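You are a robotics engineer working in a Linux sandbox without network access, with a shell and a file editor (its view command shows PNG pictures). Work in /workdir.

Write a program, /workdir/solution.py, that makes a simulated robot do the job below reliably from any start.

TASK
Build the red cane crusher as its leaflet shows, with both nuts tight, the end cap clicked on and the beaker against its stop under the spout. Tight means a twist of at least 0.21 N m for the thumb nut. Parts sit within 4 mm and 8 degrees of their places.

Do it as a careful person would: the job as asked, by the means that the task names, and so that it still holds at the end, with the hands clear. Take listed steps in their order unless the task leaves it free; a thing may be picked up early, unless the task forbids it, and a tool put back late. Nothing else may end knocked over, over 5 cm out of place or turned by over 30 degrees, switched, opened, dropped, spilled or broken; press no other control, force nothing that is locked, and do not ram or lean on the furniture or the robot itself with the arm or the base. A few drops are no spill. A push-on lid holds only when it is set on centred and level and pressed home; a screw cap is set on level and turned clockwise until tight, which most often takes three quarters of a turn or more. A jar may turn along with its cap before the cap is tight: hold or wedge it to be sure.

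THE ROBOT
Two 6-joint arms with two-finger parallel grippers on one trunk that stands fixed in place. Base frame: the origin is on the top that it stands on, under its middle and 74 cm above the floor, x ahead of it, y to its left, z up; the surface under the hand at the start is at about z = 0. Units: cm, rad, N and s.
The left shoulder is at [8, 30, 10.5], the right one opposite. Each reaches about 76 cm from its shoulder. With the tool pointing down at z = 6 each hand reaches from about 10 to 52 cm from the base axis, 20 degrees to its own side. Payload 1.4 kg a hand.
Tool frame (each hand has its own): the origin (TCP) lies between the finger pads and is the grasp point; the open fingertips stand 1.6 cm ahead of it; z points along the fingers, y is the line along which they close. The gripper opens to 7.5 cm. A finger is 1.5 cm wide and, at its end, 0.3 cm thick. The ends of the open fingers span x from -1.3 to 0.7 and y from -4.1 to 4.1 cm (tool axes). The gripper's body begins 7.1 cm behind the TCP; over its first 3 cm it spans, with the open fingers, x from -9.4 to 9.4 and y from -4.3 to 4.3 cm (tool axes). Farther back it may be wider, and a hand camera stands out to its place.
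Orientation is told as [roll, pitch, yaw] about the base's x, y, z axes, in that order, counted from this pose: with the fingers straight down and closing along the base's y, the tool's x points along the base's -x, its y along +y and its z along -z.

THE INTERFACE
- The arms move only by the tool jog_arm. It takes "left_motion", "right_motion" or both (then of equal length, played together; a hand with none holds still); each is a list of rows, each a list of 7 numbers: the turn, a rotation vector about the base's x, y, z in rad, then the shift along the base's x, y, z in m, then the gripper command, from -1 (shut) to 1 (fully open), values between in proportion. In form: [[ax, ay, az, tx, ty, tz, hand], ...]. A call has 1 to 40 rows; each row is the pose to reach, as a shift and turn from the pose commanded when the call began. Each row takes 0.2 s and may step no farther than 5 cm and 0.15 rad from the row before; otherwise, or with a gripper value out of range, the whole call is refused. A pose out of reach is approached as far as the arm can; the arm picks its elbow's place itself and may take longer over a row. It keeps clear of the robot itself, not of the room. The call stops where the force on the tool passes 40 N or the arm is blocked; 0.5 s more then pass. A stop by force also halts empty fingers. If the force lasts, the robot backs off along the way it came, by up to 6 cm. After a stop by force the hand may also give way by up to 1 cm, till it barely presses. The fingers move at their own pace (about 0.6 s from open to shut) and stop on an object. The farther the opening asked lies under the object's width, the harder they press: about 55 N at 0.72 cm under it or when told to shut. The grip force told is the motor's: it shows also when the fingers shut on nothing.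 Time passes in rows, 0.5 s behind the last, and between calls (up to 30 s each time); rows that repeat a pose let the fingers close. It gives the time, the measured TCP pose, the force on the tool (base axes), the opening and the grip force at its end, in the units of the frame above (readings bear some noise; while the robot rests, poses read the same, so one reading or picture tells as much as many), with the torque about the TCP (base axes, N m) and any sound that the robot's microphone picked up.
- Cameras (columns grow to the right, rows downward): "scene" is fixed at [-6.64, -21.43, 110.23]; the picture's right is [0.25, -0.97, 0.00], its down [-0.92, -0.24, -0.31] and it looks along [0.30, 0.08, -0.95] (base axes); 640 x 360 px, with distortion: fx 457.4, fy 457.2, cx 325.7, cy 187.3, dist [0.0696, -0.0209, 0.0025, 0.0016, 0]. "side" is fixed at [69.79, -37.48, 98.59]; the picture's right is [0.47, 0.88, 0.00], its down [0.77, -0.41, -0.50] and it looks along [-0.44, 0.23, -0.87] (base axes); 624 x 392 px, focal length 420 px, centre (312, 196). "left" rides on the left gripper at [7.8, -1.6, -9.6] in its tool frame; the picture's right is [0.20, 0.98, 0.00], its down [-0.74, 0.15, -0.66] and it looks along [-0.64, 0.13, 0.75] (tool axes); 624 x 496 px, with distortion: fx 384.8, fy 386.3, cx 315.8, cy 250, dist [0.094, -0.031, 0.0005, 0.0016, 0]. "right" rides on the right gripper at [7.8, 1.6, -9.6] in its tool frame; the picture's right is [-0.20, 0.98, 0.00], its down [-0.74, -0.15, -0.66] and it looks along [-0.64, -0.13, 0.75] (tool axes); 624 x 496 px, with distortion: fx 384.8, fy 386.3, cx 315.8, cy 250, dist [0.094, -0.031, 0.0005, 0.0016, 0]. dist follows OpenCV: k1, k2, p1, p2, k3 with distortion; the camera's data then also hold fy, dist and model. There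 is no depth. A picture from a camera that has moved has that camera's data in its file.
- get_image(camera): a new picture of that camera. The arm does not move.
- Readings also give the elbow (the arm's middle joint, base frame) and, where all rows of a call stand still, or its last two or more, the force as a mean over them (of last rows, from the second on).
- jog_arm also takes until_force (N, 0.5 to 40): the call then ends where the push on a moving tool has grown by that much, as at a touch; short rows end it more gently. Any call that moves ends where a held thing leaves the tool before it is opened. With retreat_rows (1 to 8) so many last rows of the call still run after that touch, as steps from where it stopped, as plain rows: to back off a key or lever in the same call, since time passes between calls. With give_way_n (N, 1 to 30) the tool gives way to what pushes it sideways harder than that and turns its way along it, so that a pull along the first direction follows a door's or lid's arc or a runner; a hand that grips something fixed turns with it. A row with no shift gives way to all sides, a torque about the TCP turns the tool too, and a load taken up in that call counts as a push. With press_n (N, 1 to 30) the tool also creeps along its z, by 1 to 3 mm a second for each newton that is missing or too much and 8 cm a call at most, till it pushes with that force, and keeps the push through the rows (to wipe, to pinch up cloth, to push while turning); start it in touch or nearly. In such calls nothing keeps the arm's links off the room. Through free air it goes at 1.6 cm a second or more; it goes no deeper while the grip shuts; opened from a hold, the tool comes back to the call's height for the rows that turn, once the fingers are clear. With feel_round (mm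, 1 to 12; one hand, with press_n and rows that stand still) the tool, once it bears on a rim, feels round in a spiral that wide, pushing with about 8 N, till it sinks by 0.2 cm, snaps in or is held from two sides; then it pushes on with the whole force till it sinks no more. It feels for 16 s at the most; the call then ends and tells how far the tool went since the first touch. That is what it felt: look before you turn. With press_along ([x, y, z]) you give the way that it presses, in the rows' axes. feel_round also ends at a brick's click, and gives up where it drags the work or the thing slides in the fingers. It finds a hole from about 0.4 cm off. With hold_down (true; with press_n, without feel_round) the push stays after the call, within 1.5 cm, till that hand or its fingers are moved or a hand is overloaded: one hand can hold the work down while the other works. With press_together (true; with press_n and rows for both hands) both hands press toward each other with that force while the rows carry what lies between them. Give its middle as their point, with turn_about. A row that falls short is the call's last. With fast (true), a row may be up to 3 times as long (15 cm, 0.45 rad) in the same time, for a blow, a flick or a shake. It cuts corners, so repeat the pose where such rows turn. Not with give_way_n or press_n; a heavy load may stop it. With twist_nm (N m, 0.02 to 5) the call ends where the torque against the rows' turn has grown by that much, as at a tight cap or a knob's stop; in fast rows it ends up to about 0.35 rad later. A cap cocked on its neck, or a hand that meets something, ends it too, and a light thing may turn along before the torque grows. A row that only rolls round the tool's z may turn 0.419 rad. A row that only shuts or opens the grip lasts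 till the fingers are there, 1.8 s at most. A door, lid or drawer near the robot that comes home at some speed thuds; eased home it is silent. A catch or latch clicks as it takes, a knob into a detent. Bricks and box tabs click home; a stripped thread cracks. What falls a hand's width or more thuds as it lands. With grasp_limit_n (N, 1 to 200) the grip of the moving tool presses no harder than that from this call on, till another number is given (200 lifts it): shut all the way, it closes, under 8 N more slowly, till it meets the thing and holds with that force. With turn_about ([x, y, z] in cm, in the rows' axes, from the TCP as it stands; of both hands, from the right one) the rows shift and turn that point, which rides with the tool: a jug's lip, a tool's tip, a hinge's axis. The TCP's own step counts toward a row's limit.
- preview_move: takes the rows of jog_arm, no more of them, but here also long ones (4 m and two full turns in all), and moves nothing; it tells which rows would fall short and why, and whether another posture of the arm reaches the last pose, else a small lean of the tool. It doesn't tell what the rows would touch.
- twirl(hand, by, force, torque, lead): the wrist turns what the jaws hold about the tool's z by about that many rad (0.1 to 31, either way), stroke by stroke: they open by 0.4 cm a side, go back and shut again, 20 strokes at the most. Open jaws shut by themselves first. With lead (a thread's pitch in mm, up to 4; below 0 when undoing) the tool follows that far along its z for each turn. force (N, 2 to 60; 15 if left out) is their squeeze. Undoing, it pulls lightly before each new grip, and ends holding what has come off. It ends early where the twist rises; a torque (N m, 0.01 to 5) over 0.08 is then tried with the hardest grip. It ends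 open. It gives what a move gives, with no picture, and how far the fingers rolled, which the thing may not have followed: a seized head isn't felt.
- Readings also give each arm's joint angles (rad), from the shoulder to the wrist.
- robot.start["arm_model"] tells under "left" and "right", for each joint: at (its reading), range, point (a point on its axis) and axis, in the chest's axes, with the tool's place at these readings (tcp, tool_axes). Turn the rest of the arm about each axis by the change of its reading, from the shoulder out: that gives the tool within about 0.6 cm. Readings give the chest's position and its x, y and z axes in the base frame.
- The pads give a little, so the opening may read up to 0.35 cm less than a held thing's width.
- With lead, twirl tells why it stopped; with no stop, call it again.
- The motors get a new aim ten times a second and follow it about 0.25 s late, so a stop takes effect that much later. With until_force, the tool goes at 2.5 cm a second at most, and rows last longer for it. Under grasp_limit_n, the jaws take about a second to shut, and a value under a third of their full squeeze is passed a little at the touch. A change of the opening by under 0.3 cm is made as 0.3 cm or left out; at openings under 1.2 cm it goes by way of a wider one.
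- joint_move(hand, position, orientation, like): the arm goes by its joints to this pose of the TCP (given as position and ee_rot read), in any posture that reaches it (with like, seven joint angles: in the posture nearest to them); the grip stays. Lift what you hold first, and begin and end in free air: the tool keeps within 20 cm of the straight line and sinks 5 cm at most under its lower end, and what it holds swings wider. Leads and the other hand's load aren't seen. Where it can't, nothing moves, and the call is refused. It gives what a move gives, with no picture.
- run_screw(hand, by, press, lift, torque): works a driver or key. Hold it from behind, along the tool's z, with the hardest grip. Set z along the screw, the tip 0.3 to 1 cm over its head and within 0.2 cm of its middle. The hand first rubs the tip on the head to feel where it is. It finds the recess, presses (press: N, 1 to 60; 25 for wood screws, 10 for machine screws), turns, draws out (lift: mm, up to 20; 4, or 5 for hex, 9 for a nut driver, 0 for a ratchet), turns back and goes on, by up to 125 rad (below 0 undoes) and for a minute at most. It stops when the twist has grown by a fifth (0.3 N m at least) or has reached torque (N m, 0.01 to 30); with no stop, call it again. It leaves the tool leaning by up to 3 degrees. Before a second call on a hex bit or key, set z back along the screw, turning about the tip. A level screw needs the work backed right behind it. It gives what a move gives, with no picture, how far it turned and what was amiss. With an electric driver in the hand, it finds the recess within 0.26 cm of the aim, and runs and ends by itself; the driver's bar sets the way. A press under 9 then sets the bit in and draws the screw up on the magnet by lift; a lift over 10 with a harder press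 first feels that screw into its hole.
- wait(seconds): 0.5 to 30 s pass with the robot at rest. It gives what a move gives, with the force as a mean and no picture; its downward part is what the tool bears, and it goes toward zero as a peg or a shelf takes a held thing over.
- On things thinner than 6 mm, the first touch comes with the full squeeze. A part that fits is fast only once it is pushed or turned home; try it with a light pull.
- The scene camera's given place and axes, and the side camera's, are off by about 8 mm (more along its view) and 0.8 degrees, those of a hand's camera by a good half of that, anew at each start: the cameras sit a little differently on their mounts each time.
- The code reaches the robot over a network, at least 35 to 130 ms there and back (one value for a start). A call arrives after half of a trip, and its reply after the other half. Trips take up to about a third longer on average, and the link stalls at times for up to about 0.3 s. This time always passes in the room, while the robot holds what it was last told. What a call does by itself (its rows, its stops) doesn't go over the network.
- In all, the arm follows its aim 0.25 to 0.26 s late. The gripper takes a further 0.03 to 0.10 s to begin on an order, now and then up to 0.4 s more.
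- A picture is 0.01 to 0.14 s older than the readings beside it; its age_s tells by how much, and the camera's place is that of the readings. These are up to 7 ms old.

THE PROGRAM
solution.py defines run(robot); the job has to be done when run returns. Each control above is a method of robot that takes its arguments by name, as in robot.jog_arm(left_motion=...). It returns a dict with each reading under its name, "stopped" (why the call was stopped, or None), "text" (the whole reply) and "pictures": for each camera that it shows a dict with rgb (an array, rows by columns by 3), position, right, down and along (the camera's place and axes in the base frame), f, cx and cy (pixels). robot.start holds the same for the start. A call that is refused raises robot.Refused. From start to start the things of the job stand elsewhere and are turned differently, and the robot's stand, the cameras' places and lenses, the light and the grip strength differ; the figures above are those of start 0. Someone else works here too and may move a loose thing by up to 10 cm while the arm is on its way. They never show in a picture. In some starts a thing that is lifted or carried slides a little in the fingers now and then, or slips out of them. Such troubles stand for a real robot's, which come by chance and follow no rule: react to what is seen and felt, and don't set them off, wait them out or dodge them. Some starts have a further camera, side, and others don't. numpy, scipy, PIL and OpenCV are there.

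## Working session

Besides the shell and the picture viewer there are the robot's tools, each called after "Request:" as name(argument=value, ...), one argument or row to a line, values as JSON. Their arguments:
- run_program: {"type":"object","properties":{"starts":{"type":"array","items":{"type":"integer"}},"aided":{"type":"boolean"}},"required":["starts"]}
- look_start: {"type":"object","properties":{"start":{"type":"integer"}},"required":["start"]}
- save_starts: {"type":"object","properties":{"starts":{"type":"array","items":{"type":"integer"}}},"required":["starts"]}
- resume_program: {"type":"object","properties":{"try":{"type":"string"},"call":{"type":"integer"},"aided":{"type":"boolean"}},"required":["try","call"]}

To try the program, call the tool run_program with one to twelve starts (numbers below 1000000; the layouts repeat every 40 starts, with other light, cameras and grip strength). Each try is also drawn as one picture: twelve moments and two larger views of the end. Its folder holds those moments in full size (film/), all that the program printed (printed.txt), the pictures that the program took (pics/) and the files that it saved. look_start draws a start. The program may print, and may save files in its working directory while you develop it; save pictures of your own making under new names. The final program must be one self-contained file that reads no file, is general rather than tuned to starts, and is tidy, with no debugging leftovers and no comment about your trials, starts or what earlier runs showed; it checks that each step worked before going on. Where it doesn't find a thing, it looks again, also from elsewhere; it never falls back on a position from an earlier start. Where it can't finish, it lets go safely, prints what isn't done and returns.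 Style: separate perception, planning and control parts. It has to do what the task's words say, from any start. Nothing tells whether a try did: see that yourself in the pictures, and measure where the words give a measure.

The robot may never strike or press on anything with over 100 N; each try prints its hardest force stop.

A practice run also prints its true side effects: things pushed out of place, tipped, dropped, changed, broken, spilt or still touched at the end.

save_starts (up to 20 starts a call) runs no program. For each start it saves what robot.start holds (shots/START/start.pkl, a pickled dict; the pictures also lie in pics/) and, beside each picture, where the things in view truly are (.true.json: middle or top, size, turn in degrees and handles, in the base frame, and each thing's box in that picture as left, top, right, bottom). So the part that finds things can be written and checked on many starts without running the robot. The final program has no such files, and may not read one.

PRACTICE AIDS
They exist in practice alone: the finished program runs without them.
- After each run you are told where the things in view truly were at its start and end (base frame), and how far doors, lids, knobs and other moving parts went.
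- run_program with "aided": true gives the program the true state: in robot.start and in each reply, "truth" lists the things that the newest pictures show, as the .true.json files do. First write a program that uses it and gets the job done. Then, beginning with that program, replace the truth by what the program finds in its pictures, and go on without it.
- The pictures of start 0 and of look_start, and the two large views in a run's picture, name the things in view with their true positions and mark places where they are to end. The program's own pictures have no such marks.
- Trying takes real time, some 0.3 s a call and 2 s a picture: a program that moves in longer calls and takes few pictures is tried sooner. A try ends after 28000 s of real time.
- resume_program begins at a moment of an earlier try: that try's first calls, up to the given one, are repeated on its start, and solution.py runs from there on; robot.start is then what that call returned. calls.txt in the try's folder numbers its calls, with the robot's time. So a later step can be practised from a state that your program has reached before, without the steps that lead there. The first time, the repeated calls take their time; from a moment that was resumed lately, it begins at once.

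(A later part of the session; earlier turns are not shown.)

```bash
cd /workdir && cat > tmp/q21.py <<'E'
exec(open('dev/lib.py').read())
log=lambda *a:print(*[np.round(x,2) if isinstance(x,(np.ndarray,float)) else x for x in a]) if a[0]=='VERIFY' else None
for run,k,yaw,sets in (('028_start12',14,-160.9,((837,838),(845,847,849))),('028_start18',14,-156.9,((784,785),(793,795,797))),('028_start36',8,0,((379,380),(387,389,391)))):
  for ns in sets:
    S,values=ck_scene(f'{run}/ck_*_s{k:02d}');seat=SEATS[k];part=S.loose(seat.kind)[0]
    part.loosen(S.base.frame.at@seat.at(yaw*DEG));part.sit(seat,S.base)
    P=[runpic(run,n,values) for n in ns];t0=time.time();print(run,ns,end=' ');at=find_in_seat(S,part,P);print('   ',at is not None and sits_well(seat,at),time.time()-t0)
E
python3 tmp/q21.py; ./lg.sh 028_start38 5 6 "^hold|inspect|measure| v0" | head -60
```

```text
028_start12 (837, 838) VERIFY gear 0.56 214.14 [-0.09  0.05  0.12] [-0.43  0.34] -142.32
    True 0.3521082401275635
028_start12 (845, 847, 849) VERIFY gear 0.7 759.64 [-0.1   0.04  0.14] [-0.04 -0.18] -142.17
    True 0.8132822513580322
028_start18 (784, 785) VERIFY gear 0.64 335.71 [-0.04 -0.02  0.11] [0.21 0.12] -145.85
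    True 0.49774694442749023
028_start18 (793, 795, 797) VERIFY gear 0.7 597.51 [-0.03 -0.01  0.09] [-0.05  0.07] -146.32
    True 0.8710100650787354
028_start36 (379, 380) VERIFY top plate 0.81 486.48 [-0.02 -0.09  1.17] [-8.13 -4.63] -1.54
    False 0.5408403873443604
028_start36 (387, 389, 391) VERIFY top plate 0.62 847.32 [-0.02 -0.11  1.21] [-7.6  -2.58] -0.71
    False 0.8944909572601318
LEG 5 short roll right [35.75 -23.16 2.16] -90.0 (0, 0, 3.2) True 18.1
sighted short roll [-0.12 -0.57 0.19] 0.43
sighted short roll [0. 0.22 -0.16] 0.41
at grasp [-0.02 -0.05 -0.02]
closed short roll -0.98 0.1
TROUBLE the fingers did not get the short roll
ok short roll [54.32 44.52 2.44] 500 1.06 89
plan short roll 14.2 12.8
LEG 5 short roll left [54.32 44.52 2.44] 135.0 (0, 0, 3.2) True 27.02
sighted short roll [-0.01 0.09 -0.13] 0.56
sighted short roll [0.22 0.01 -0.02] 0.57
at grasp [0.07 -0.08 -0.07]
closed short roll 0.42 49.9
TROUBLE the fingers did not get the short roll
ok short roll [54.39 44.7 2.42] 191 1.05 91
plan short roll 14.1 15.0
LEG 5 short roll left [54.39 44.7 2.42] 135.0 (0, 0, 2.3) True 29.08
sighted short roll [-0.12 -0.16 -0.11] 0.57
sighted short roll [0.08 0.01 -0.] 0.56
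at grasp [0.11 -0.01 0.08]
closed short roll 0.47 50.1
TROUBLE the fingers did not get the short roll
ok short roll [54.27 44.57 2.44] 293 0.84 89
plan short roll 19.8 12.8
LEG 5 short roll left [54.27 44.57 2.44] 135.0 (0, 0, 3.2) True 32.62
sighted short roll [0.57 0.09 -0.27] 0.61
sighted short roll [0.08 -0.21 0.08] 0.54
at grasp [0. -0.14 -0.28]
closed short roll 0.38 50.2
TROUBLE the fingers did not get the short roll
ok short roll [54.61 44.4 1.98] 176 0.94 91
TROUBLE no hand can take the short roll up
ok short roll [54.51 44.38 2.42] 171 0.97 90
TROUBLE no hand can take the short roll up
ok short roll [54.9 44.99 2.52] 156 0.78 74
TROUBLE no hand can take the short roll up
ok short roll [54.56 44.44 2.41] 190 1.01 90
plan short roll 25.4 12.8
LEG 5 short roll left [54.56 44.44 2.41] 135.0 (0, 0, 3.2) True 38.24
sighted short roll [0. -0.1 -0.05] 0.58
sighted short roll [0.04 0.02 -0.04] 0.57
at grasp [0.05 -0.05 0.02]
closed short roll 0.44 49.8
TROUBLE the fingers did not get the short roll
ok short roll [54.53 44.44 2.4] 209 1.04 90
plan short roll 29.2 12.8
LEG 5 short roll left [54.53 44.44 2.4] 135.0 (0, 0, 3.2) True 42.08
sighted short roll [-0.07 0.08 -0.09] 0.6
sighted short roll [0.29 -0.22 -0.01] 0.54
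at grasp [0.07 -0.05 0.02]
closed short roll 0.45 50.1
TROUBLE the fingers did not get the short roll
ok short roll [54.49 44.36 2.43] 269 1.03 89
TROUBLE no hand can take the short roll up
ok short roll [54.5 44.32 2.43] 167 0.93 91
plan short roll 25.9 15.0
LEG 5 short roll left [54.5 44.32 2.43] 135.0 (0, 0, 2.3) True 40.94
sighted short roll [0.08 -0.11 -0.07] 0.58
sighted short roll [0.06 0.05 -0.01] 0.56
at grasp [0.01 -0.03 -0.]
```

```bash
cd /workdir && head -5 runs/028_start38/log.txt | cut -c1-200; grep -n "short roll\|missing" runs/028_start38/log.txt | head -24 | cut -c1-150; ls runs/028_start38/ck*; python3 - <<'E'
import pickle,glob
r='028_start38'
c=sorted(int(f.split('ck_')[1].split('_')[0]) for f in glob.glob(f'/workdir/runs/{r}/ck_*_s*'))[-1]
L=open(f'/workdir/runs/{r}/calls.txt').read().split('\n')
print(L[c][:200])
m=pickle.load(open(f'/workdir/runs/{r}/meta.pkl','rb'))
print([(x['n'],x['cam'][0],round(x['last'][x['cam']+'_position'][2]),round(x['last'][x['cam']+'_position'][0])) for x in m if x['n']>c and x['last'][x['cam']+'_position'][2]<8][:40])
print([ (t['name'],t.get('middle') or t.get('top')) for t in (m[-1]['truth'] or [])][:30])
E
cat dev/pics.py
```

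```text
card 780 754.61
stand [47.31 14.17] 0.44 0.79 from [47.  11.7] 0.5
stand [68.14 59.58] -179.94 0.86 from [48.5  58.23] 0.0
stand [ 67.88 -34.66] 179.93 0.75 from [ 48.   -34.27] 0.0
ok thumb nut [ 20.92 -18.96   1.93] 188 1.21 0
20:ok short roll [23.18 46.14  6.84] 269 0.93 0
25:inspect [59.1  43.73  0.9 ] 51 3 short roll 118.48 0.84
28:inspect [ 54.15 -38.77   2.3 ] 57 3 short roll -69.26 0.25
29:inspect [54.81 45.71  2.3 ] 57 3 short roll 85.16 0.85
30:inspect [30.39  8.09  2.5 ] 60 4 short roll 143.0 1.15
31:inspect [47.22  2.15  3.3 ] 63 3 short roll 168.0 1.44
32:inspect [37.98 -3.79  2.5 ] 66 4 short roll -46.99 0.23
33:inspect [40.62  5.45  2.5 ] 67 3 short roll -2.83 0.35
34:inspect [43.92 24.59  2.5 ] 70 3 short roll 49.77 0.57
35:inspect [45.57 17.99  2.5 ] 71 3 short roll -27.34 0.32
36:inspect [ 32.7  -20.95   2.5 ] 71 3 short roll 131.43 0.93
37:ok short roll [ 35.75 -23.16   2.16] 131 0.93 90
38:missing []
117:plan short roll 0.4 1.9
118:LEG 4 short roll left [23.11 46.26  6.83] 22.5 (0, 0, 9.3) False 2.37
119:sighted short roll [ 0.07  0.05 -0.04] 0.74
120:sighted short roll [0.01 0.03 0.08] 0.65
122:closed short roll -0.03 44.2
133:VERIFY short roll 0.67 306.51 [0.03 0.1  0.19] [-0.04 -0.21] 7.48
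136:plan short roll 6.3 11.8
137:LEG 5 short roll right [ 35.75 -23.16   2.16] -90.0 (0, 0, 3.2) True 18.1
138:sighted short roll [-0.12 -0.57  0.19] 0.43
139:sighted short roll [ 0.    0.22 -0.16] 0.41
141:closed short roll -0.98 0.1
runs/028_start38/ck_150_s00.pkl
runs/028_start38/ck_171_s01.pkl
runs/028_start38/ck_193_s02.pkl
runs/028_start38/ck_214_s03.pkl
runs/028_start38/ck_236_s04.pkl
runs/028_start38/ck_257_s05.pkl
runs/028_start38/ck_732_end.pkl
258 560.3 s jog_arm
[(261, 'r', 5, 36), (444, 'l', 8, 49), (446, 'l', 4, 51), (471, 'l', 8, 49), (473, 'l', 5, 50), (502, 'l', 8, 49), (504, 'l', 4, 51), (598, 'l', 6, 48), (600, 'l', 4, 51), (622, 'l', 8, 50), (624, 'l', 5, 51), (658, 'l', 7, 47), (660, 'l', 4, 50), (715, 'l', 7, 47), (717, 'l', 4, 50)]
[('crusher base', None), ('juice beaker', None), ('brass bush', None), ('brass bush', None), ('brass bush', None), ('brass bush', None), ('brass bush', None), ('brass bush', None), ('long roll', None), ('short roll', None), ('short roll', None), ('spacer sleeve', None), ('spacer sleeve', None), ('top plate', None), ('gear', None), ('gear', None)]
# pics.py RUN n1 n2 ... [-s scale] [-c cols] [-z x0 y0 x1 y1]: pictures of a run by call number
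import sys,glob,pickle,os,cv2,numpy as np
sys.path.insert(0,'/workdir/tmp')
from mont import mont
a=sys.argv[1:];run=a.pop(0);sc=.5;cols=4;z=None;ns=[]
while a:
    x=a.pop(0)
    if x=='-s': sc=float(a.pop(0))
    elif x=='-c': cols=int(a.pop(0))
    elif x=='-z': z=[int(a.pop(0)) for _ in range(4)]
    else: ns.append(int(x))
meta=pickle.load(open(f'/workdir/runs/{run}/meta.pkl','rb'))
d=f'/workdir/runs/{run}/keep';d=d if os.path.isdir(d) else d[:-4]+'pics'
files=[f for f in sorted(glob.glob(d+'/*.png'),key=lambda f:int(os.path.basename(f).split('_')[0])) if not os.path.basename(f).startswith('000')]
files=files[len(files)-len(meta):]
ims=[]
for n in ns:
    k=min(range(len(meta)),key=lambda i:abs(meta[i]['n']-n));im=np.ascontiguousarray(cv2.imread(files[k])[::-1,::-1])
    if z: im=np.ascontiguousarray(im[z[1]:z[3],z[0]:z[2]])
    im=(255*(im/255.)**.8).astype(np.uint8);cv2.putText(im,str(meta[k]['n']),(5,25),0,.8,(0,255,255),2);ims.append(im)
mont(ims,cols,'/workdir/tmp/a.png',sc)
```

```bash
cd /workdir && python3 dev/pics.py 028_start38 259 261 444 446 473 600 -s 0.8 -c 3; python3 - <<'E'
import pickle,glob
r='028_start38'
m=pickle.load(open(f'/workdir/runs/{r}/meta.pkl','rb'))
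for n in (261,446,717):
  x=[x for x in m if x['n']==n][0]
  print(n,[ {k:v for k,v in t.items() if k!='box' and 'pic' not in k} for t in x['truth'] if 'roll' in t['name']])
E
```

```text
261 [{'name': 'long roll', 'centre': [36.0, 1.6, 15.6], 'size': [4.3, 4.3, 14.4], 'yaw': -146.0, 'tilt': 0, 'foot_top_z': [8.4, 22.8]}, {'name': 'short roll', 'centre': [32.1, -0.6, 14.1], 'size': [4.3, 4.3, 11.3], 'yaw': -125.0, 'tilt': 0, 'foot_top_z': [8.4, 19.7]}, {'name': 'short roll', 'centre': [54.5, 44.6, 2.4], 'size': [4.3, 4.3, 11.3], 'yaw': -90.0, 'tilt': 90, 'foot_top_z': [-0.1, 4.9]}]
446 [{'name': 'long roll', 'centre': [36.0, 1.6, 15.6], 'size': [4.3, 4.3, 14.4], 'yaw': -146.0, 'tilt': 0, 'foot_top_z': [8.4, 22.8]}, {'name': 'short roll', 'centre': [32.1, -0.6, 14.1], 'size': [4.3, 4.3, 11.3], 'yaw': -125.0, 'tilt': 0, 'foot_top_z': [8.4, 19.7]}, {'name': 'short roll', 'centre': [54.5, 44.6, 2.4], 'size': [4.3, 4.3, 11.3], 'yaw': -90.0, 'tilt': 90, 'foot_top_z': [-0.1, 4.9]}]
717 [{'name': 'long roll', 'centre': [36.0, 1.6, 15.6], 'size': [4.3, 4.3, 14.4], 'yaw': -146.0, 'tilt': 0, 'foot_top_z': [8.4, 22.8]}, {'name': 'short roll', 'centre': [32.1, -0.6, 14.1], 'size': [4.3, 4.3, 11.3], 'yaw': -125.0, 'tilt': 0, 'foot_top_z': [8.4, 19.7]}, {'name': 'short roll', 'centre': [54.8, 44.2, 2.4], 'size': [4.3, 4.3, 11.3], 'yaw': -89.0, 'tilt': 90, 'foot_top_z': [-0.1, 4.9]}]
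```

View /workdir/tmp/a.png

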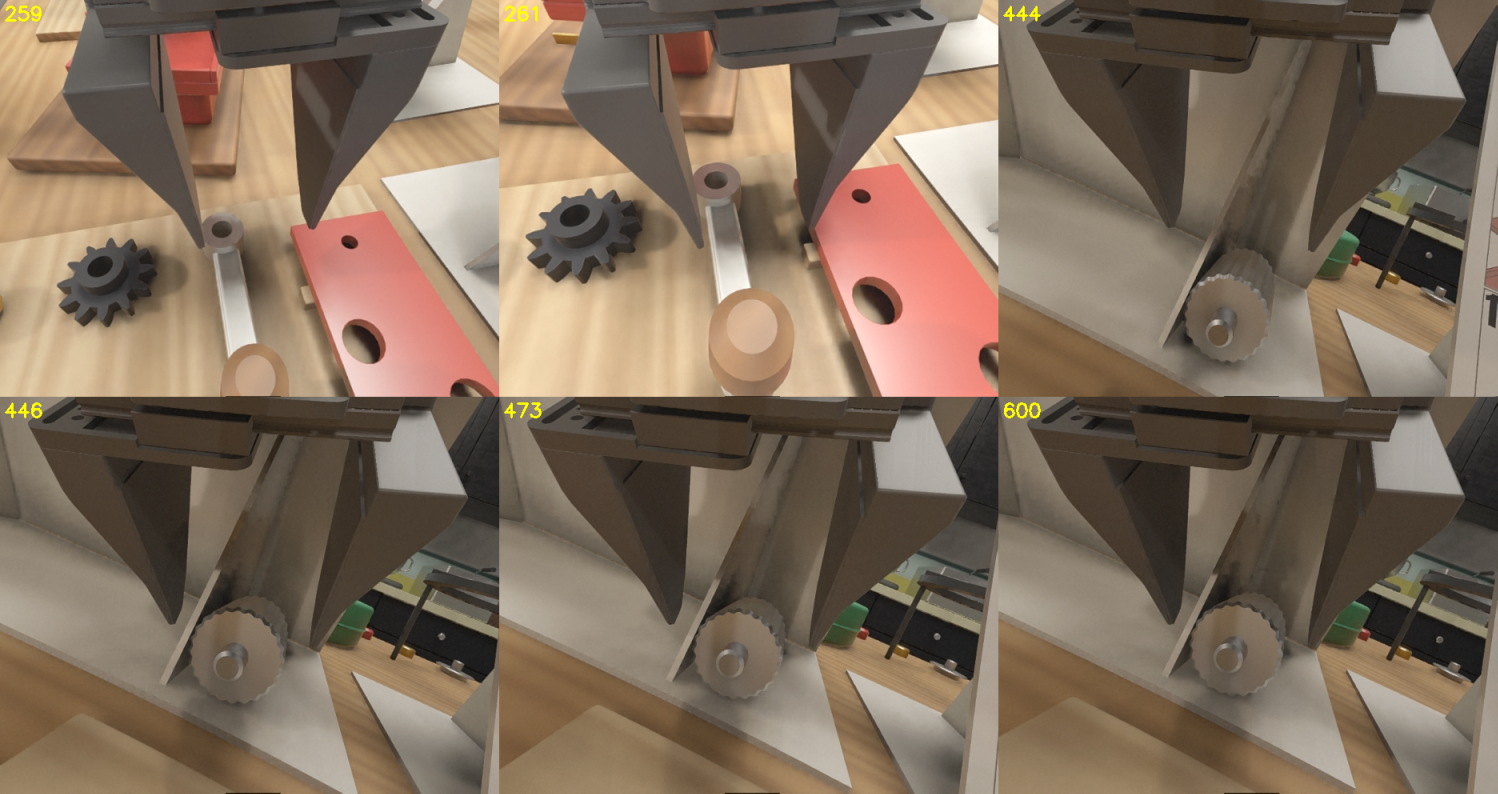

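```bash
cd /workdir && sed -n 1,283p src/h_plan.py
```

```text
LEANS = np.arange(-180, 180, 7.5) * DEG
SLOPE = 0.04
LEG_EFFORT = 3.0
GRAZE = 0.3


@functools.cache
def holds_for(kind, grip):
    """The tool's poses in a part's frame for a grip, by lean and by turn about its axis, and which of them keep the
    rest of the hand off the part."""
    down = np.c_[np.sin(LEANS), 0 * LEANS, np.cos(LEANS)]
    contact = np.tile([np.interp(grip.depth, (0, 1), (-0.3, 0.15)), 0, grip.depth], (len(LEANS), 1))
    if grip.past:
        ahead = down * np.sign(down[:, 2:]) * (np.abs(down[:, 2:]) > 0.2)
        farthest = (([[0.75, 0, FINGER_TIP], [-0.35, 0, FINGER_TIP]] - contact[0]) @ ahead.T).max(0)
        contact += ahead * (farthest - np.where(down[:, 2] > 0, *grip.past))[:, None]
    leaning = pose(axes=rot_about(Y, -LEANS) @ TOOL_DOWN) @ pose(-contact)
    holds = pose(grip.point) @ spin(np.arange(grip.turns) * 2 * np.pi / grip.turns) @ leaning[:, None]
    balls = np.r_[hand_balls("left", grip.width + 0.1), hand_balls("right", grip.width + 0.1)]
    points = carry(holds if kind.fold == 1 else holds[:, :1], balls[:, :3])
    gaps = np.min([solid.distance(points) for solid in kind.shape.rough], 0) - balls[:, 3]
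    return holds, np.broadcast_to((gaps > np.where(balls[:, 2] < -6.6, 0.2, 0.0)).all(-1), holds.shape[:2])


def edge_on(kind, holds):
    """The effort that it adds to holds if the hand's camera sees the plate edge on from them."""
    heights = carry(holds, [(7.8, 0, -9.6), (7.8, 0, -14.0)])[..., 2] - 0.4
    return 1.5 * ramp(-np.abs(heights), -3, -1).sum(-1) * (kind is PLATE)


@functools.cache
def passing_efforts(kind):
    """The effort of passing a flat part from each hold of either hand to each hold of the other."""
    balls = hand_balls("left", 0.0)
    balls = np.r_[balls[np.unique(np.round(balls[:, [0, 2]] / 2.2), axis=0, return_index=True)[1]], balls[:3]]
    holds, possible = (np.concatenate([holds_for(kind, grip)[k].reshape(-1, *shape) for grip in kind.grips])
                       for k, shape in enumerate([(4, 4), ()]))
    own = np.repeat([grip.effort / 2 + 1.5 * kind.mass * abs(grip.point[0]) for grip in kind.grips], 2 * len(LEANS))
    own += edge_on(kind, holds)
    places, gaps = carry(holds[possible], balls[:, :3])[..., ::2], np.zeros((len(holds), len(holds)))
    for row, mine in zip(np.flatnonzero(possible), places):
        apart = cdist(places.reshape(-1, 2), mine).reshape(len(places), len(balls), -1)
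        gaps[row, possible] = (apart - balls[:, 3] - balls[:, 3:]).min((1, 2))
    efforts = np.where(gaps > 3.8, LEG_EFFORT + own + own[:, None] + 1.5 * ramp(-gaps, -6, -3.8), np.inf)
    return np.block([[efforts + np.inf, efforts], [efforts, efforts + np.inf]])


def levelled(kind, at):
    """A round part's pose, turned about its axis so that its y is level."""
    return at if kind.fold == 1 else at @ spin(np.arctan2(at[2, 1], at[2, 0]))


def posture_efforts(space, tools, shifts):
    """How awkward it is to take tool poses, each at all the shifts; infinite where it cannot be done."""
    q = np.array([space.arm.joints_for(shifted(tools, shift)) for shift in shifts])
    room = space.arm.room(q).min(0)
    gaps = np.where(room > 0.018, 1.5, -9.0)
    for postures in q:
        free = gaps > -GRAZE
        gaps[free] = np.minimum(gaps[free], space.clearance(postures[free], 1.5, SLOPE))
    stretch = norm((tools[:, :3, 3] - space.arm.foot()[:3, 3])[:, :2]) / 60
    blind = ramp(tools[:, 2, :3] @ space.arm.mount()[:3, 2], -0.45, 0.0)
    tight = 0.7 * np.exp(-gaps / 0.4) - 30 * np.minimum(gaps, 0)
    failed = sum(4 * np.exp(-(travel_between(q[-1], bad) / 0.4) ** 2) for bad in space.arm.failed_in)
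    efforts = 0.08 / np.maximum(room, 0.01) + 0.6 * (1 + tools[:, 2, 2]) + 0.5 * stretch ** 2 + 1.5 * blind
    return np.where(gaps > -GRAZE, efforts + tight + failed, np.inf)


def way_in(scene, seat):
    """The shifts from a seat at which its part is let go, is half way, and waits before the first gate."""
    out = scene.base.frame.at[:3, :3] @ seat.out
    return np.outer((seat.drop, (seat.drop + seat.gates[0]) / 2, seat.gates[0] + 0.8), out)


def way_off(scene, part):
    """The shift that frees a part from where it lies, be that under something or in the way into a seat."""
    base, at = scene.base.frame.at, part.frame.world()
    for seat in SEATS:
        along, across = seat.offset(inverse(base) @ at)
        if seat.kind is part.kind and across < 0.7 and -0.5 < along < seat.gates[0]:
            return base[:3, :3] @ seat.out * (seat.gates[0] + 0.8 - along)
    shifts = np.r_[[0 * Z, 2.5 * Z], 2.5 * heading(np.arange(12) * np.pi / 6) + 1.2 * Z]
    middles = carry(at, part.kind.balls[:, :3]) + shifts[:, None]
    gaps = np.min([solid.distance(middles) - part.kind.balls[:, 3] for solid in scene.walls()], (0, 2))
    return shifts[1 if gaps[1] > min(gaps[0] - 0.1, 0.3) else 1 + gaps[1:].argmax()]


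@dataclass
class Leg:
    """One move of a part by one hand: into its seat, to the other hand for the leg `then`, or onto the table, where
    `rest` holds the poses in which it is let go and in which it then lies."""
    part: Part
    hand: str
    grip: Grip
    hold: np.ndarray
    rest: tuple = None
    effort: float = 0.0
    then: object = None


class Handling:
    """Plans how a part gets to its seat: by which hand and grip, and where it is set down and gripped anew."""

    def __init__(self, arms, scene, part):
        self.scene, self.part, self.kind = scene, part, part.kind
        self.solids, self.start = scene.solids([part]), levelled(part.kind, part.frame.world())
        self.spaces = {(hand, grip): Space(arms[hand], hand_balls(hand, min(grip.width + 0.7, FULL_OPENING)), self.solids)
                       for hand in HANDS for grip in self.kind.grips}

    def efforts(self, at, shifts):
        """For each hand and grip, the effort of each hold on the part in a pose, and when shifted from there."""
        found = {}
        for (hand, grip), space in self.spaces.items():
            holds, possible = holds_for(self.kind, grip)
            tools = at @ holds
            ends = carry(tools, [[9, 0, -10.7], [-9.4, 0, -7]])[..., 2]
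            possible = possible & (ends.min(-1) > 1) & (tools[..., 2, 2] < 0.2) & (np.abs(tools[..., 2, 1]) < 0.5)
            lever = np.cross(carry(at, self.kind.centre) - carry(at, grip.point), Z)
            strain = 0.098 * self.kind.mass * np.abs(tools[..., :3, 1] @ lever)
            swing = 15 * strain + 8 * ramp(strain, 0.06, 0.11) * (self.kind is not PLATE)
            found[hand, grip] = np.where(possible, grip.effort / 2 + swing + edge_on(self.kind, holds), np.inf)
            found[hand, grip][possible] += posture_efforts(space, tools[possible], shifts)
        return found

    def _merged(self, efforts):
        """Efforts in one row; a round part's holds that differ only by their turn count as one."""
        return np.concatenate([each.ravel() if self.kind.fold == 1 else each.min(1) for each in efforts.values()])

    def _with_leeway(self, efforts):
        """Efforts that allow for a part which comes to lie a little differently in the fingers."""
        if self.kind.fold != 1:
            turned = ndimage.maximum_filter1d(efforts, 3, 1, mode="wrap")
            efforts = turned if self.kind is GEAR else (efforts + np.minimum(turned, efforts + 6)) / 2
        leant = ndimage.maximum_filter1d(efforts, 3, 0, mode="wrap")
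        return (2 * efforts + np.minimum(leant, efforts + 3)) / 3

    def first_leg(self, seat):
        taking = self.efforts(self.start, (0 * Z, way_off(self.scene, self.part)))
        direct = self.efforts(self.scene.base.frame.at @ pose(seat.place), way_in(self.scene, seat))
        direct = self._merged({key: self._with_leeway(each) for key, each in direct.items()})
        take = self._merged(taking)
        if np.isinf(take).all() or np.isinf(direct).all():
            raise Trouble(f"no hand can take the {self.kind.name} " + ("there" if np.isinf(direct).all() else "up"))
        if self.kind is PLATE:
            return self._passes(taking, direct)
        onward, rests, via = direct, [None], np.zeros(len(direct), int)
        if (take + onward).min() > take.min() + direct.min() + LEG_EFFORT + 1.5:
            rests, puts, takes = zip((None, onward + np.inf, onward + np.inf), *self._rests())
            puts, takes, later = np.array(puts), np.array(takes), direct
            for _ in range(3):
                by_rest = puts + (takes + later).min(1, keepdims=True) + LEG_EFFORT
                later = np.minimum(later, by_rest.min(0))
            via = np.where(by_rest.min(0) < onward, by_rest.argmin(0), 0)
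            onward = np.minimum(onward, by_rest.min(0))
        best = int(np.argmin(take + onward))
        if np.isinf(take[best] + onward[best]):
            raise Trouble(f"no way to bring the {self.kind.name} to its seat")
        log("plan", self.kind.name, round(take[best], 1), round(onward[best], 1))
        return self._leg(taking, best, rests[via[best]], take[best] + onward[best])

    def _passes(self, taking, direct):
        """The first of the legs by which the part best goes from hand to hand till it is held as its seat asks."""
        passing, later = passing_efforts(self.kind), [direct]
        for _ in range(3):
            later.append(np.minimum(direct, (passing + later[-1]).min(1)))
        efforts = self._merged(taking) + later.pop()
        if np.isinf(efforts).all():
            raise Trouble(f"no way to bring the {self.kind.name} to its seat")
        index = efforts.argmin()
        first = last = self._leg(taking, index, None, efforts.min())
        while later and (passing[index] + later[-1]).min() < direct[index]:
            index = (passing[index] + later.pop()).argmin()
            last.then = self._leg(taking, index, None, 0.0)
            last = last.then
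        return first

    def _leg(self, taking, best, rest, effort):
        """The leg that begins with the hold at an index of the merged efforts."""
        for (hand, grip), efforts in taking.items():
            if best < (efforts.size if self.kind.fold == 1 else len(efforts)):
                index = np.unravel_index(best, efforts.shape) if self.kind.fold == 1 else (best, efforts[best].argmin())
                hold = inverse(self.part.frame.world()) @ self.start @ holds_for(self.kind, grip)[0][index]
                return Leg(self.part, hand, grip, hold, rest, effort)
            best -= efforts.size if self.kind.fold == 1 else len(efforts)

    def turning_leg(self, poses):
        """The leg in whose hold the part is best turned through poses, with as long a lever as may be."""
        each = [self.efforts(at, [0 * Z]) for at in poses]
        taking = {(hand, grip): sum(efforts[hand, grip] for efforts in each) + 60 / (1 + abs(grip.point[0]))
                  for hand, grip in self.spaces}
        if np.isinf(self._merged(taking)).all():
            raise Trouble(f"no hand can turn the {self.kind.name}")
        return self._leg(taking, self._merged(taking).argmin(), None, 0.0)

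    def grabbing_leg(self):
        """A leg that takes a small part across any of its sides, to set it down in the open."""
        yaws, leans, rolls, rises = lattice(np.arange(36) * np.pi / 18, LEANS[15:34], (-0.2, 0, 0.2), (0, 0.3, 0.6)).T
        axes, middle = rot_about(Z, yaws) @ rot_about(Y, leans) @ rot_about(X, rolls) @ TOOL_DOWN, self.part.middle()
        corners, tools = carry(self.start, self.kind.corners), pose(middle - 0.9 * axes[..., 2], axes)
        tools[:, 2, 3] += rises
        widths = 2 * np.abs((corners - middle) @ axes[..., 1].T).max(0)
        legs = []
        for hand in HANDS:
            space = Space(self.spaces[hand, self.kind.grips[0]].arm, hand_balls(hand, widths.max() + 0.3), self.solids)
            efforts = posture_efforts(space, tools, (0 * Z, way_off(self.scene, self.part)))
            efforts += 2 * widths + 4 * rises + 3 * np.abs(rolls) + 20
            k = efforts.argmin()
            grip = Grip(self.kind.shape.middle, widths[k] + 0.1, slack=widths[k] - 1.3)
            legs.append(Leg(self.part, hand, grip, inverse(self.part.frame.world()) @ tools[k], None, efforts[k]))
        return min(legs, key=lambda leg: leg.effort)

    def _rests(self):
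        """The part's rests on the table, each with the efforts to let it go there and to take it up again."""
        for let_go, lying in rests_for(self.scene, self.part):
            falls = not np.allclose(let_go, lying)
            put = self._merged(self.efforts(let_go, [0.1 * Z]))
            take = self._merged(self.efforts(lying, [0.1 * Z])) if falls else put
            yield (let_go, lying), put + 0.3 + 0.5 * falls + 0.3 * (lying[2, 2] < 0.99), take + 0.3


def plan_leg(arms, scene, seat):
    """The first leg of the easiest way to fill a seat."""
    legs, trouble = [], Lost(f"no {seat.kind.name} is to be found")
    for part in sorted(scene.loose(seat.kind), key=lambda each: norm(each.middle() - scene.base.middle()) - 99 * each.frame.at[2, 2]):
        if not any(leg.effort < 4.5 for leg in legs):
            handling = Handling(arms, scene, part)
            try:
                legs.append(handling.first_leg(seat))
            except Trouble as latest:
                trouble = latest
            if part.kind.shape.size < 3 and all(leg.effort > 20 for leg in legs):
                legs.append(handling.grabbing_leg())
    if all(np.isinf(leg.effort) for leg in legs):
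        raise trouble
    return min(legs, key=lambda leg: leg.effort)


def rests_for(scene, part):
    """Poses in which a part may be let go on the table, each with the pose in which it then lies."""
    kind, tall = part.kind, standing(scene.solids([part]) + TRUNK)
    axis = X if kind.fold == 1 else Y
    for spot in free_spots(scene, tall, 8 if kind.fold == 1 else 5):
        for tilts, angle in itertools.product(kind.puts, np.arange(8) * np.pi / 4):
            if tilts[0] or not angle or kind.fold == 1:
                turns = [rot_about(Z, angle) @ rot_about(axis, tilt * DEG) for tilt in tilts]
                rest = [kind.resting(turn, spot, spot[2] + 0.05) for turn in turns]
                corners = spot + 1.08 * (carry(rest[0], kind.corners) - spot)
                inside = carry(rest[0], kind.balls[:, :3])
                if (min((solid.distance(inside) - kind.balls[:, 3]).min() for solid in tall) > 1.4
                        and (kind.fold != 1 or np.abs(scene.ground(corners) - spot[2]).max() < 0.3)):
                    yield rest


def topples_for(scene, part, rng):
    """Like the rests, but with the part turned anyhow; those from which it topples least come first."""
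    kind, turns = part.kind, Rotation.random(400, rng).as_matrix()
    heights = turns[:, 2] @ kind.centre - (kind.corners @ turns[:, 2].T).min(0)
    spots = free_spots(scene, standing(scene.solids([part]) + TRUNK), 4)
    for turn, spot in zip(turns[np.argsort(heights)], itertools.cycle(spots)):
        if kind is not PLATE or turn[2, 2] > 0.5:
            yield kind.resting(turn, spot, spot[2] + 0.05), kind.resting(rot_about(X, 30 * DEG), spot, spot[2])


def standing(solids):
    """The solids that stand out above the boards."""
    return [solid for solid in solids if solid.at[2, 3] + solid.half @ np.abs(solid.at[2, :3]) > 1.5]


def free_spots(scene, tall, count):
    """Level places on the table with room for a hand round them, well apart from each other."""
    y = scene.base.frame.at[1, 3]
    points = Chart((12, 46), (y - 50, y + 52), 2.0).points(0.0).reshape(-1, 3)
    room = np.min([solid.distance(points + z * Z) for solid in tall for z in (1.5, 7)], 0)
    near = np.array([norm(points[:, :2] - (6, 30 * side)) for side in (1, -1)])
    merit = np.minimum(room, 11) - 0.25 * np.abs(near - 36).min(0) - 0.1 * np.maximum(near.max(0) - 50, 0)
    spots = []
    for k in np.argsort(-merit):
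        if len(spots) < count and room[k] > 3.5 and all(norm(points[k, :2] - spot[:2]) > 11 for spot in spots):
            levels = scene.levels(points[k], 3.2)
            if len(levels) == 1:
                spots.append(np.r_[points[k, :2], levels])
    return spots
```

```bash
cd /workdir && grep -n "^def has_room" -A48 src/f_find.py | cut -d- -f2-; sed -n 5,37p runs/028_start38/log.txt | cut -c1-100 | grep -v inspect; cat tmp/q15.py; grep -n "^def hand_balls" -A22 src/*.py | cut -d- -f3-; grep -n "^def _roll_shape" -A8 src/c_shape.py
```

```text
445:def has_room(scene, part):
    """Whether such a part is missing, and nothing known stands where it does."""
    inside = carry(part.frame.at, part.kind.balls[:, :3])
    x, y, z = carry(inverse(scene.stands[0][1].at) @ part.frame.at, part.kind.corners).T
    return (part.kind in scene.missing() and inside[:, 2].min() > 0 and scene.is_open(part.middle(), True)
            and not np.any((x > z * np.tan(CARD_LEAN) + 0.3) & (np.abs(y) < 21))
            and all(solid.distance(inside).min() > -0.1 for solid in scene.walls() + scene.floors(2.5))
            and all(solid.distance(part.middle()) > 0.5 for other in scene.parts for solid in other.solids()))


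def accept(scene, match, fit, evidence):
    """Adds a match's part to the scene if it is good enough and has room there."""
    part = match.part
    if match.fit > fit and match.evidence > evidence and has_room(scene, part):
        part.frame = Frame(grounded(scene, part.kind, part.frame.at), doubt(3 * DEG, 0.2))
        scene.parts.append(part)
        log("ok", part.kind.name, part.middle(), round(match.evidence), match.fit, round(np.arccos(0.999999 * part.frame.at[2, 2]) / DEG))
        return True
    return False


def find_plain_parts(scene, pictures, xs, ys, on_crusher=False):
    """Adds the missing parts that pictures of a zone show beyond doubt. Returns the spots at which others may lie."""
    spots = spots_in(scene, pictures, xs, ys, on_crusher)
    for sign, spot in spots[:80]:
        kinds = kinds_at(scene, sign, spot)
        if kinds and sign != "ribbed":
            match = identify(scene, pictures, spot, kinds, sign != "red")
            accept(scene, match, 0.62 if sign in ("thin", "thick") else 0.72, 70)
    return spots
ok thumb nut [ 20.92 -18.96   1.93] 188 1.21 0
ok thumb nut [ 22.41 -27.32   1.93] 145 1.03 0
ok bush [19.88 24.87  2.04] 200 1.05 0
ok bush [34.78 43.75  2.04] 146 0.95 0
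ok bush [37.24 21.86  2.04] 147 0.99 0
ok bush [24.02 36.53  2.04] 219 1.1 0
ok bush [32.22 30.39  2.04] 172 1.02 0
ok gear [ 27.36 -35.62   2.18] 347 0.8 0
ok gear [ 27.69 -18.61   2.18] 256 0.76 0
ok sleeve [ 33.93 -33.45   5.33] 223 1.1 0
ok top plate [ 41.54 -28.4    2.58] 884 1.1 0
ok long roll [39.82 33.48  8.39] 390 1.08 0
ok sleeve [ 33.82 -39.22   5.33] 250 1.17 0
ok beaker [29.39 22.55  3.59] 383 1.01 0
ok end cap [ 17.71 -41.22   1.8 ] 134 1.19 0
ok short roll [23.18 46.14  6.84] 269 0.93 0
ok bush [30.85 52.45  0.85] 209 1.03 180
ok gear [ 18.32 -33.63   2.18] 299 0.85 0
ok crank [ 34.33 -22.     4.48] 358 1.02 0
ok short roll [ 35.75 -23.16   2.16] 131 0.93 90
exec(open('/workdir/dev/fake.py').read().replace("__name__=='__main__'","False"))
W=state_=None
S,values=ck_scene('027_start18/ck_*_s05');G=unpack_scene(pickle.load(open('tmp/H027_start18.pkl','rb')));S.stands=G.stands;S.clutter=G.clutter
for flip in (1,):
  for x in (53.7,55,56,57):
    W=Fake(None);S,values=ck_scene('027_start18/ck_*_s05');S.stands=G.stands;S.clutter=G.clutter;W.scene=S;W.unseen=[];W.floor=0.
    for h in HANDS: W.arms[h].values=values[h]
    S.parts=[p for p in S.parts if p.seat or p.kind is not SHORT_ROLL]
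    S.parts.append(Part(SHORT_ROLL,Frame(SHORT_ROLL.resting(rot_onto(Z,unit(flip*np.array([1,.06,0]))),np.array([x,22.1,0]),.25),doubt(3*DEG,.2))));LOGS.clear()
    try: W.persist(SEATS[5],4)
    except Trouble as e: print('FAIL',e)
    print(flip,x,*[l for l in LOGS if l.startswith(('LEG','TROU','plan'))],sep='\n  ')
src/b_arm.py:148:def hand_balls(hand, opening):
    """Balls (x, y, z, radius) that fill the fingers, the gripper's body and the camera, in the tool frame."""
    finger = FINGER_BALLS + [0, opening / 2, 0, 0]
    across = -SIDE[hand] * 1.8
    return np.r_[finger, finger * [1, -1, 1, 1], PALM_BALLS, _row_of_balls((-4.4, 0, -10), (-4.4, 0, -17), 3.3, 4),
                 [[-8, 0, -9.3, 1.7]], _row_of_balls((0, 0.2 * across, -12), (7, across, -11), 0.9, 6),
                 [[9.0, across, -10.7, 2.0]]]


140:def _roll_shape(top):
141-    return Shape([tube(0.59, 0, 1.5), tube(2.14, 1.5, 7.4), tube(0.59, 7.4, top)], pitch=0.2)
142-
143-
144-def _gear_shape():
145-    tooth = np.array([[1.82, -0.29, 0], [2.2, -0.23, 0], [2.55, -0.09, 0]])
146-    outline = np.concatenate([carry(spin(k * np.pi / 6), np.r_[tooth, tooth[::-1] * [1, -1, 1]]) for k in range(12)])
147-    sides = list(zip(outline, np.roll(outline, -1, 0)))
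148-    teeth = [block((1.7, 2.45), (-0.15, 0.15), (0, 1), smooth=True).moved(spin(k * np.pi / 6)) for k in range(12)]
```

```bash
cd /workdir && grep -h "LEG [345] .*roll" runs/02[6-8]_start*/log.txt | awk '{e=$NF; if (e>9) print}' | cut -c1-110 | sort | uniq | head -30; grep -n "^class Grip" -B1 -A16 src/c_shape.py | cut -d- -f2-; grep -n "^def _balls_of" -A14 src/c_shape.py | cut -d- -f2-; sed -n 132,147p src/b_arm.py; grep -n "def walls" -A14 src/f_find.py | cut -d- -f2-; grep -n "^class Space" -A42 src/h_path.py | cut -d- -f2-
```

```text
LEG 3 long roll left [50.24 44.35  2.15] 105.0 (0, 0, 6.4) True 9.67
LEG 5 short roll left [35.53 45.88  2.16] 97.5 (0, 0, 5.0) True 9.51
LEG 5 short roll left [35.53 46.11  2.16] 97.5 (0, 0, 5.0) True 9.62
LEG 5 short roll left [41.03  8.54  2.16] 97.5 (0, 0, 6.4) False 14.56
LEG 5 short roll left [53.63 22.37  2.42] 127.5 (0, 0, 3.2) True 18.67
LEG 5 short roll left [54.27 44.57  2.44] 135.0 (0, 0, 3.2) True 32.62
LEG 5 short roll left [54.32 44.52  2.44] 135.0 (0, 0, 3.2) True 27.02
LEG 5 short roll left [54.39 44.7   2.42] 135.0 (0, 0, 2.3) True 29.08
LEG 5 short roll left [54.5  44.32  2.43] 135.0 (0, 0, 2.3) True 40.94
LEG 5 short roll left [54.53 44.44  2.4 ] 135.0 (0, 0, 3.2) True 42.08
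LEG 5 short roll left [54.56 44.44  2.41] 135.0 (0, 0, 3.2) True 38.24
LEG 5 short roll left [54.59 44.42  2.44] 135.0 (0, 0, 2.3) True 42.16
LEG 5 short roll left [55.88 50.78  2.42] 135.0 (0, 0, 2.3) True 24.08
LEG 5 short roll right [ 35.75 -23.16   2.16] -90.0 (0, 0, 3.2) True 18.1
LEG 5 short roll right [48.62  8.48  2.16] -60.0 (0, 0, 5.6) False 12.24
@dataclass(eq=False)
67:class Grip:
    """The fingers close across `width` about a point of a part, which then lies about `depth` ahead of the TCP. Where
    `past` is given, the fingertips reach just so far past that point along the part's axis, from its top and from its
    bottom. With `slack`, the part may turn in the fingers and so be narrower by that much."""
    point: tuple
    width: float
    depth: float = 1.0
    past: tuple = None
    effort: float = 0.0
    turns: int = 24
    slack: float = 0.0


@dataclass(eq=False)
class Kind:
    """A kind of part, with its z along its axis. `signs` tell how it looks, its tints first, `rests` the tilts about its x
    in which it lies, and `fold` tells how often it repeats about its axis (0 if it is round). `puts` holds the tilts in
108:def _balls_of(solid):
    radius = min(solid.half.min(), 1.2)
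    counts = np.ceil(2 * (solid.half - radius) / max(radius, 0.6) - 0.01).astype(int) + 1
    points = lattice(*[np.linspace(radius - half, half - radius, n) for half, n in zip(solid.half, counts)])
    if solid.round:
        points[:, :2] *= np.abs(points[:, :2]).max(1, keepdims=True) / np.maximum(norm(points[:, :2], True), 1e-9)
    return np.c_[carry(solid.at, points), np.full(len(points), 1.15 * radius)]


SOCKETS = ((-3.1, 1.55), (3.1, 1.55), (0.0, 4.85))
STUDS = ((-8.2, 3.2), (8.2, 3.2))
BOARD_TOP, BASE_TOP, TRAY_FLOOR, SOCKET_TOP, STUD_TOP = 1.2, 1.6, 8.0, 9.2, 18.6
PLATE_TOP, THREAD = 17.1, 0.75
STOP_MIDDLE = np.array([0.0, -5.62, 0.0])
CARD_LEAN, SHEET_DEPTH = 30 * DEG, 19.7
        balls += [(x, radius, z, radius) for x in np.linspace(first, last, int(np.ceil((last - first) / pitch)) + 1)]
        z -= pitch
    return np.array(balls)


def _row_of_balls(a, b, radius, count):
    return np.c_[np.linspace(a, b, count), np.full(count, radius)]


FINGER_BALLS = _finger_balls()
PALM_BALLS = np.c_[lattice(np.linspace(-8.2, -0.4, 5), np.linspace(-3.2, 3.2, 4), [-7.2]), np.full(20, 1.4)]
LINK_BALLS = {1: np.r_[_row_of_balls((0, 0, 0), (0, 0, 22), 3.6, 6), [[0, 0, 26.4, 4.8]]],
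              2: np.r_[[[-5.5, 0, 3, 4.6]], _row_of_balls((-6, 0, 8), (-6, 0, 20), 3.4, 4), [[-6, 0, 24.5, 4.6]]],
              3: np.array([[-5.5, 0, 7.0, 3.5], [-8.0, 0, 7.4, 3.5]])}


211:    def walls(self):
        """The tall solids that stay where they are."""
        return [solid for solid in self.solids(self.parts) + TRUNK[:-1] if solid.at[2, 3] + solid.half[2] > 3.2]

    def is_open(self, point, in_nook):
        """Whether a point lies clear of the walls and before the leaflets, or else in the nook behind one."""
        for _, frame in self.stands:
            x, y, _ = carry(inverse(frame.at), point)
            if abs(y) < 22 and (x > 0 if abs(yaw_of(frame.at)) < 1 else x < (9 if in_nook else SHEET_DEPTH + 0.8)):
                return False
        return min(solid.distance(point) for solid in self.walls()) > 0.5

    def floors(self, below):
        """The boxes, lower than a height, on whose tops parts may lie."""
        boxes = [solid.moved(frame.at) for shape, frame in self.boards for solid in shape.rough if not solid.round]
5:class Space:
    """What one arm, with the balls that ride on its tool, has to keep clear of."""

    def __init__(self, arm, riding, solids, other_arm=(np.full((1, 3), 999.0), np.ones(1)), floor=0.0):
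        self.arm, self.riding, self.other_arm, self.floor = arm, riding, other_arm, floor
        solids = list(solids) + TRUNK
        self.at, self.half = np.array([s.at for s in solids]), np.array([s.half for s in solids])
        self.round = np.array([s.round for s in solids])
        self.is_trunk = np.arange(len(solids)) >= len(solids) - len(TRUNK)
        cells = np.unique(np.floor(riding[:, :3] / 7 + 0.5), axis=0, return_inverse=True)[1].ravel()
        ends = len(riding) + np.cumsum([0] + [len(LINK_BALLS[link]) for link in (3, 2, 1)])
        self.groups = [np.flatnonzero(cells == k) for k in range(cells.max() + 1)]
        self.groups += [np.arange(a, b) for a, b in zip(ends, ends[1:])]

    def _distances(self, points, which):
        p = np.abs((points - self.at[which, None, :3, 3]) @ self.at[which, :3, :3])
        is_round = self.round[which, None]
        d = np.stack([np.where(is_round, np.hypot(p[..., 0], p[..., 1]), p[..., 0]),
                      np.where(is_round, -99, p[..., 1]), p[..., 2]], -1) - self.half[which, None]
        return norm(np.maximum(d, 0)) + np.minimum(d.max(-1), 0)

    def clearance(self, q, enough=4.0, slope=0.0):
        """The least gap in each posture, told up to `enough`. The robot's own parts count as larger than they are.
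        With a slope, gaps count the less the farther from the fingertips they lie."""
        q = np.atleast_2d(q)
        gap = np.full(len(q), -9.0)
        valid = self.arm.room(q) > 0
        if valid.any():
            gap[valid] = np.concatenate([self._gaps(part, enough, slope)
                                         for part in np.array_split(q[valid], valid.sum() // 300 + 1)])
        return gap

    def _gaps(self, q, enough, slope):
        points, radii = self.arm.balls(q, self.riding)
        far = np.r_[norm(self.riding[:, :3]), np.full(len(radii) - len(self.riding), 30.0)]
        radii = radii + slope * np.maximum(far - 2.5, 0)
        wrist, upper = self.groups[-3], self.groups[-1]
        hand = np.arange(wrist[-1] + 1)
        gap = np.minimum(enough, (points[:, hand, 2] - radii[hand]).min(1) - self.floor)
        for group in self.groups:
            middles = points[:, group].mean(1)
            reach = (norm(points[0, group] - middles[0]) + radii[group]).max()
            pad = 1.2 * (self.is_trunk & self.round)
```

```bash
cd /workdir && cat dev/fake.py fk.sh
```

```text
"""offline planner harness: perfect robot, perfect perception"""
exec(open('/workdir/dev/lib.py').read())
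import traceback
LOGS=[]
def log(*a): LOGS.append(' '.join(str(np.round(x,2) if isinstance(x,(np.ndarray,float)) else x) for x in a))
LENS=dict(rgb=np.zeros((496,624,3),np.uint8),f=384.8,fy=386.3,cx=315.8,cy=250,dist=[.094,-.031,0,0,0])
class FakeDriver(Driver):
    def __init__(s,robot):
        s.arms={h:Arm(h) for h in HANDS};s.lenses={h:LENS for h in HANDS};s.wish={h:PARK.copy() for h in HANDS};s.asked=dict.fromkeys(HANDS,7.5);s.load=dict.fromkeys(HANDS,0.);s.push={h:np.zeros(3) for h in HANDS};s.sounds=[];s.rows=0;s.calls=0;s.pics=0;s.width={};s.was=False;s.carried=np.zeros(2)
        s.readings={f'{h}_{k}':v for h in HANDS for k,v in dict(grip_force=50,ft_force=np.zeros(3),moment=np.zeros(3)).items()}
    def joints(s,h): return s.wish[h]
    def read(s,h): return s.arms[h].read_joints(s.wish[h])
    def opening(s,h): return max(s.asked[h],s.width.get(h,0))
    def picture(s,h): s.pics+=1;return Picture(LENS,h,s.read(h),Frame(s.tool(h)@s.arms[h].mount(),None),[s.balls(e) for e in HANDS])
    def play(s,h,postures,openings=None,**k):
        if np.isnan(np.array(postures)).any(): raise Trouble('nan')
        if s.load[h]:
            P=s.arms[h].tool(np.r_[[s.wish[h]],postures])[:,:3,3]
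            if not s.was: s.z0=P[0,2]
            L=norm(np.diff(P,axis=0));s.carried+=[L.sum(),L[P[1:,2]-s.z0>9].sum()]
        s.was=any(s.load.values())
        s.wish[h]=np.array(postures[-1]);s.rows+=len(postures);s.calls+=1
        if openings is not None:
            s.asked[h]=float(np.ravel(openings)[-1])
            if s.asked[h]>s.width.get(h,0): s.width.pop(h,None)
        if s.push[h].any(): s.sounds.append('snap')
Driver=FakeDriver
def find_in_hand(part,picture,mount): part.frame.parent=picture.frame;return 1.
def find_crusher(scene,pictures,held=None): return {t:(1.,100) for t in [scene.base,held]+scene.parts}
def find_in_seat(scene,part,pictures): return part.frame.at
class Fake(Builder):
    def survey(s): pass
    def sighted(s,*a): return 1.
    def pinch(s,h,part,grip): s.drive.width[h]=grip.width-.1;return Builder.pinch(s,h,part,grip)
    def forget(s,part): pass
    def retrieve(s,k): pass
    def check_base(s): pass
Screwing.sight=lambda s:0.
def _t(s): s.arrive();s.nut.frame.at=pose((*s.nut.seat.place[:2],PLATE_TOP))
Screwing.tighten=_t
def scene_file(s):
    f=sorted(glob.glob(f'/workdir/runs/0[2-9][0-9]_start{s}/scene.pkl'))
    return f[-1] if f and (not '/023_' in f[-1] or not os.path.exists(f'/workdir/tmp/scene{s}.pkl')) else f'/workdir/tmp/scene{s}.pkl'
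def fake(s):
    d=pickle.load(open(f'/workdir/tmp/G{s}.pkl','rb'));W=Fake(None);W.scene=unpack_scene(d);W.unseen=[];W.floor=0.
    for h in HANDS: W.arms[h].values=d['values'][h].copy()
    return W
def force(W,seat):
    W.held.clear();W.drive.width.clear();W.drive.asked=dict.fromkeys(HANDS,7.5);W.drive.wish={h:PARK.copy() for h in HANDS}
    if not W.scene.fitted(seat):
        L=W.scene.loose(seat.kind)
        if sum(p.kind is seat.kind for p in W.scene.parts)<COUNTS[seat.kind]: L=[Part(seat.kind,None)];W.scene.parts+=L
        L[0].frame=Frame(W.scene.base.frame.at,None);L[0].sit(seat,W.scene.base)
if os.environ.get('NOLOW'): Space.low_way=lambda *a:None
def trial(s):
    W=fake(s);t=time.time();out=[];LOGS.clear()
    for k,seat in enumerate(SEATS):
        n=len(LOGS)
        try: W.persist(seat,4)
        except Trouble as e: out.append(f'FAIL {k}:{e}');force(W,seat)
        except Exception: out.append(traceback.format_exc()[-600:]);force(W,seat)
        else:
            T=[l[8:] for l in LOGS[n:] if l.startswith('TROUBLE')]
            if T: out.append(f'{k}:{T}')
    open(f'/workdir/tmp/fake{s}.log','w').write('\n'.join(LOGS))
    print(s,'legs',sum(l.startswith('LEG') for l in LOGS),'sim %.0f cpu %.0f carry %.0f high %.0f'%(W.drive.rows*.2+W.drive.calls*.6,time.time()-t,*W.drive.carried),*out,flush=True);return W
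if __name__=='__main__' and sys.argv[0].endswith('fake.py'):
    for s in sys.argv[1:]: trial(int(s))
#!/bin/bash
# fk.sh [starts] : offline planner harness on two cores
cd /workdir; L=${@:-$(ls tmp/G*.pkl | tr -dc '0-9\n' | sort -n)}
echo $L | tr ' ' '\n' | MALLOC_TRIM_THRESHOLD_=300000000 MALLOC_MMAP_THRESHOLD_=300000000 xargs -P2 -n1 python3 dev/fake.py 2>&1 | sort -n | cut -c1-330
```

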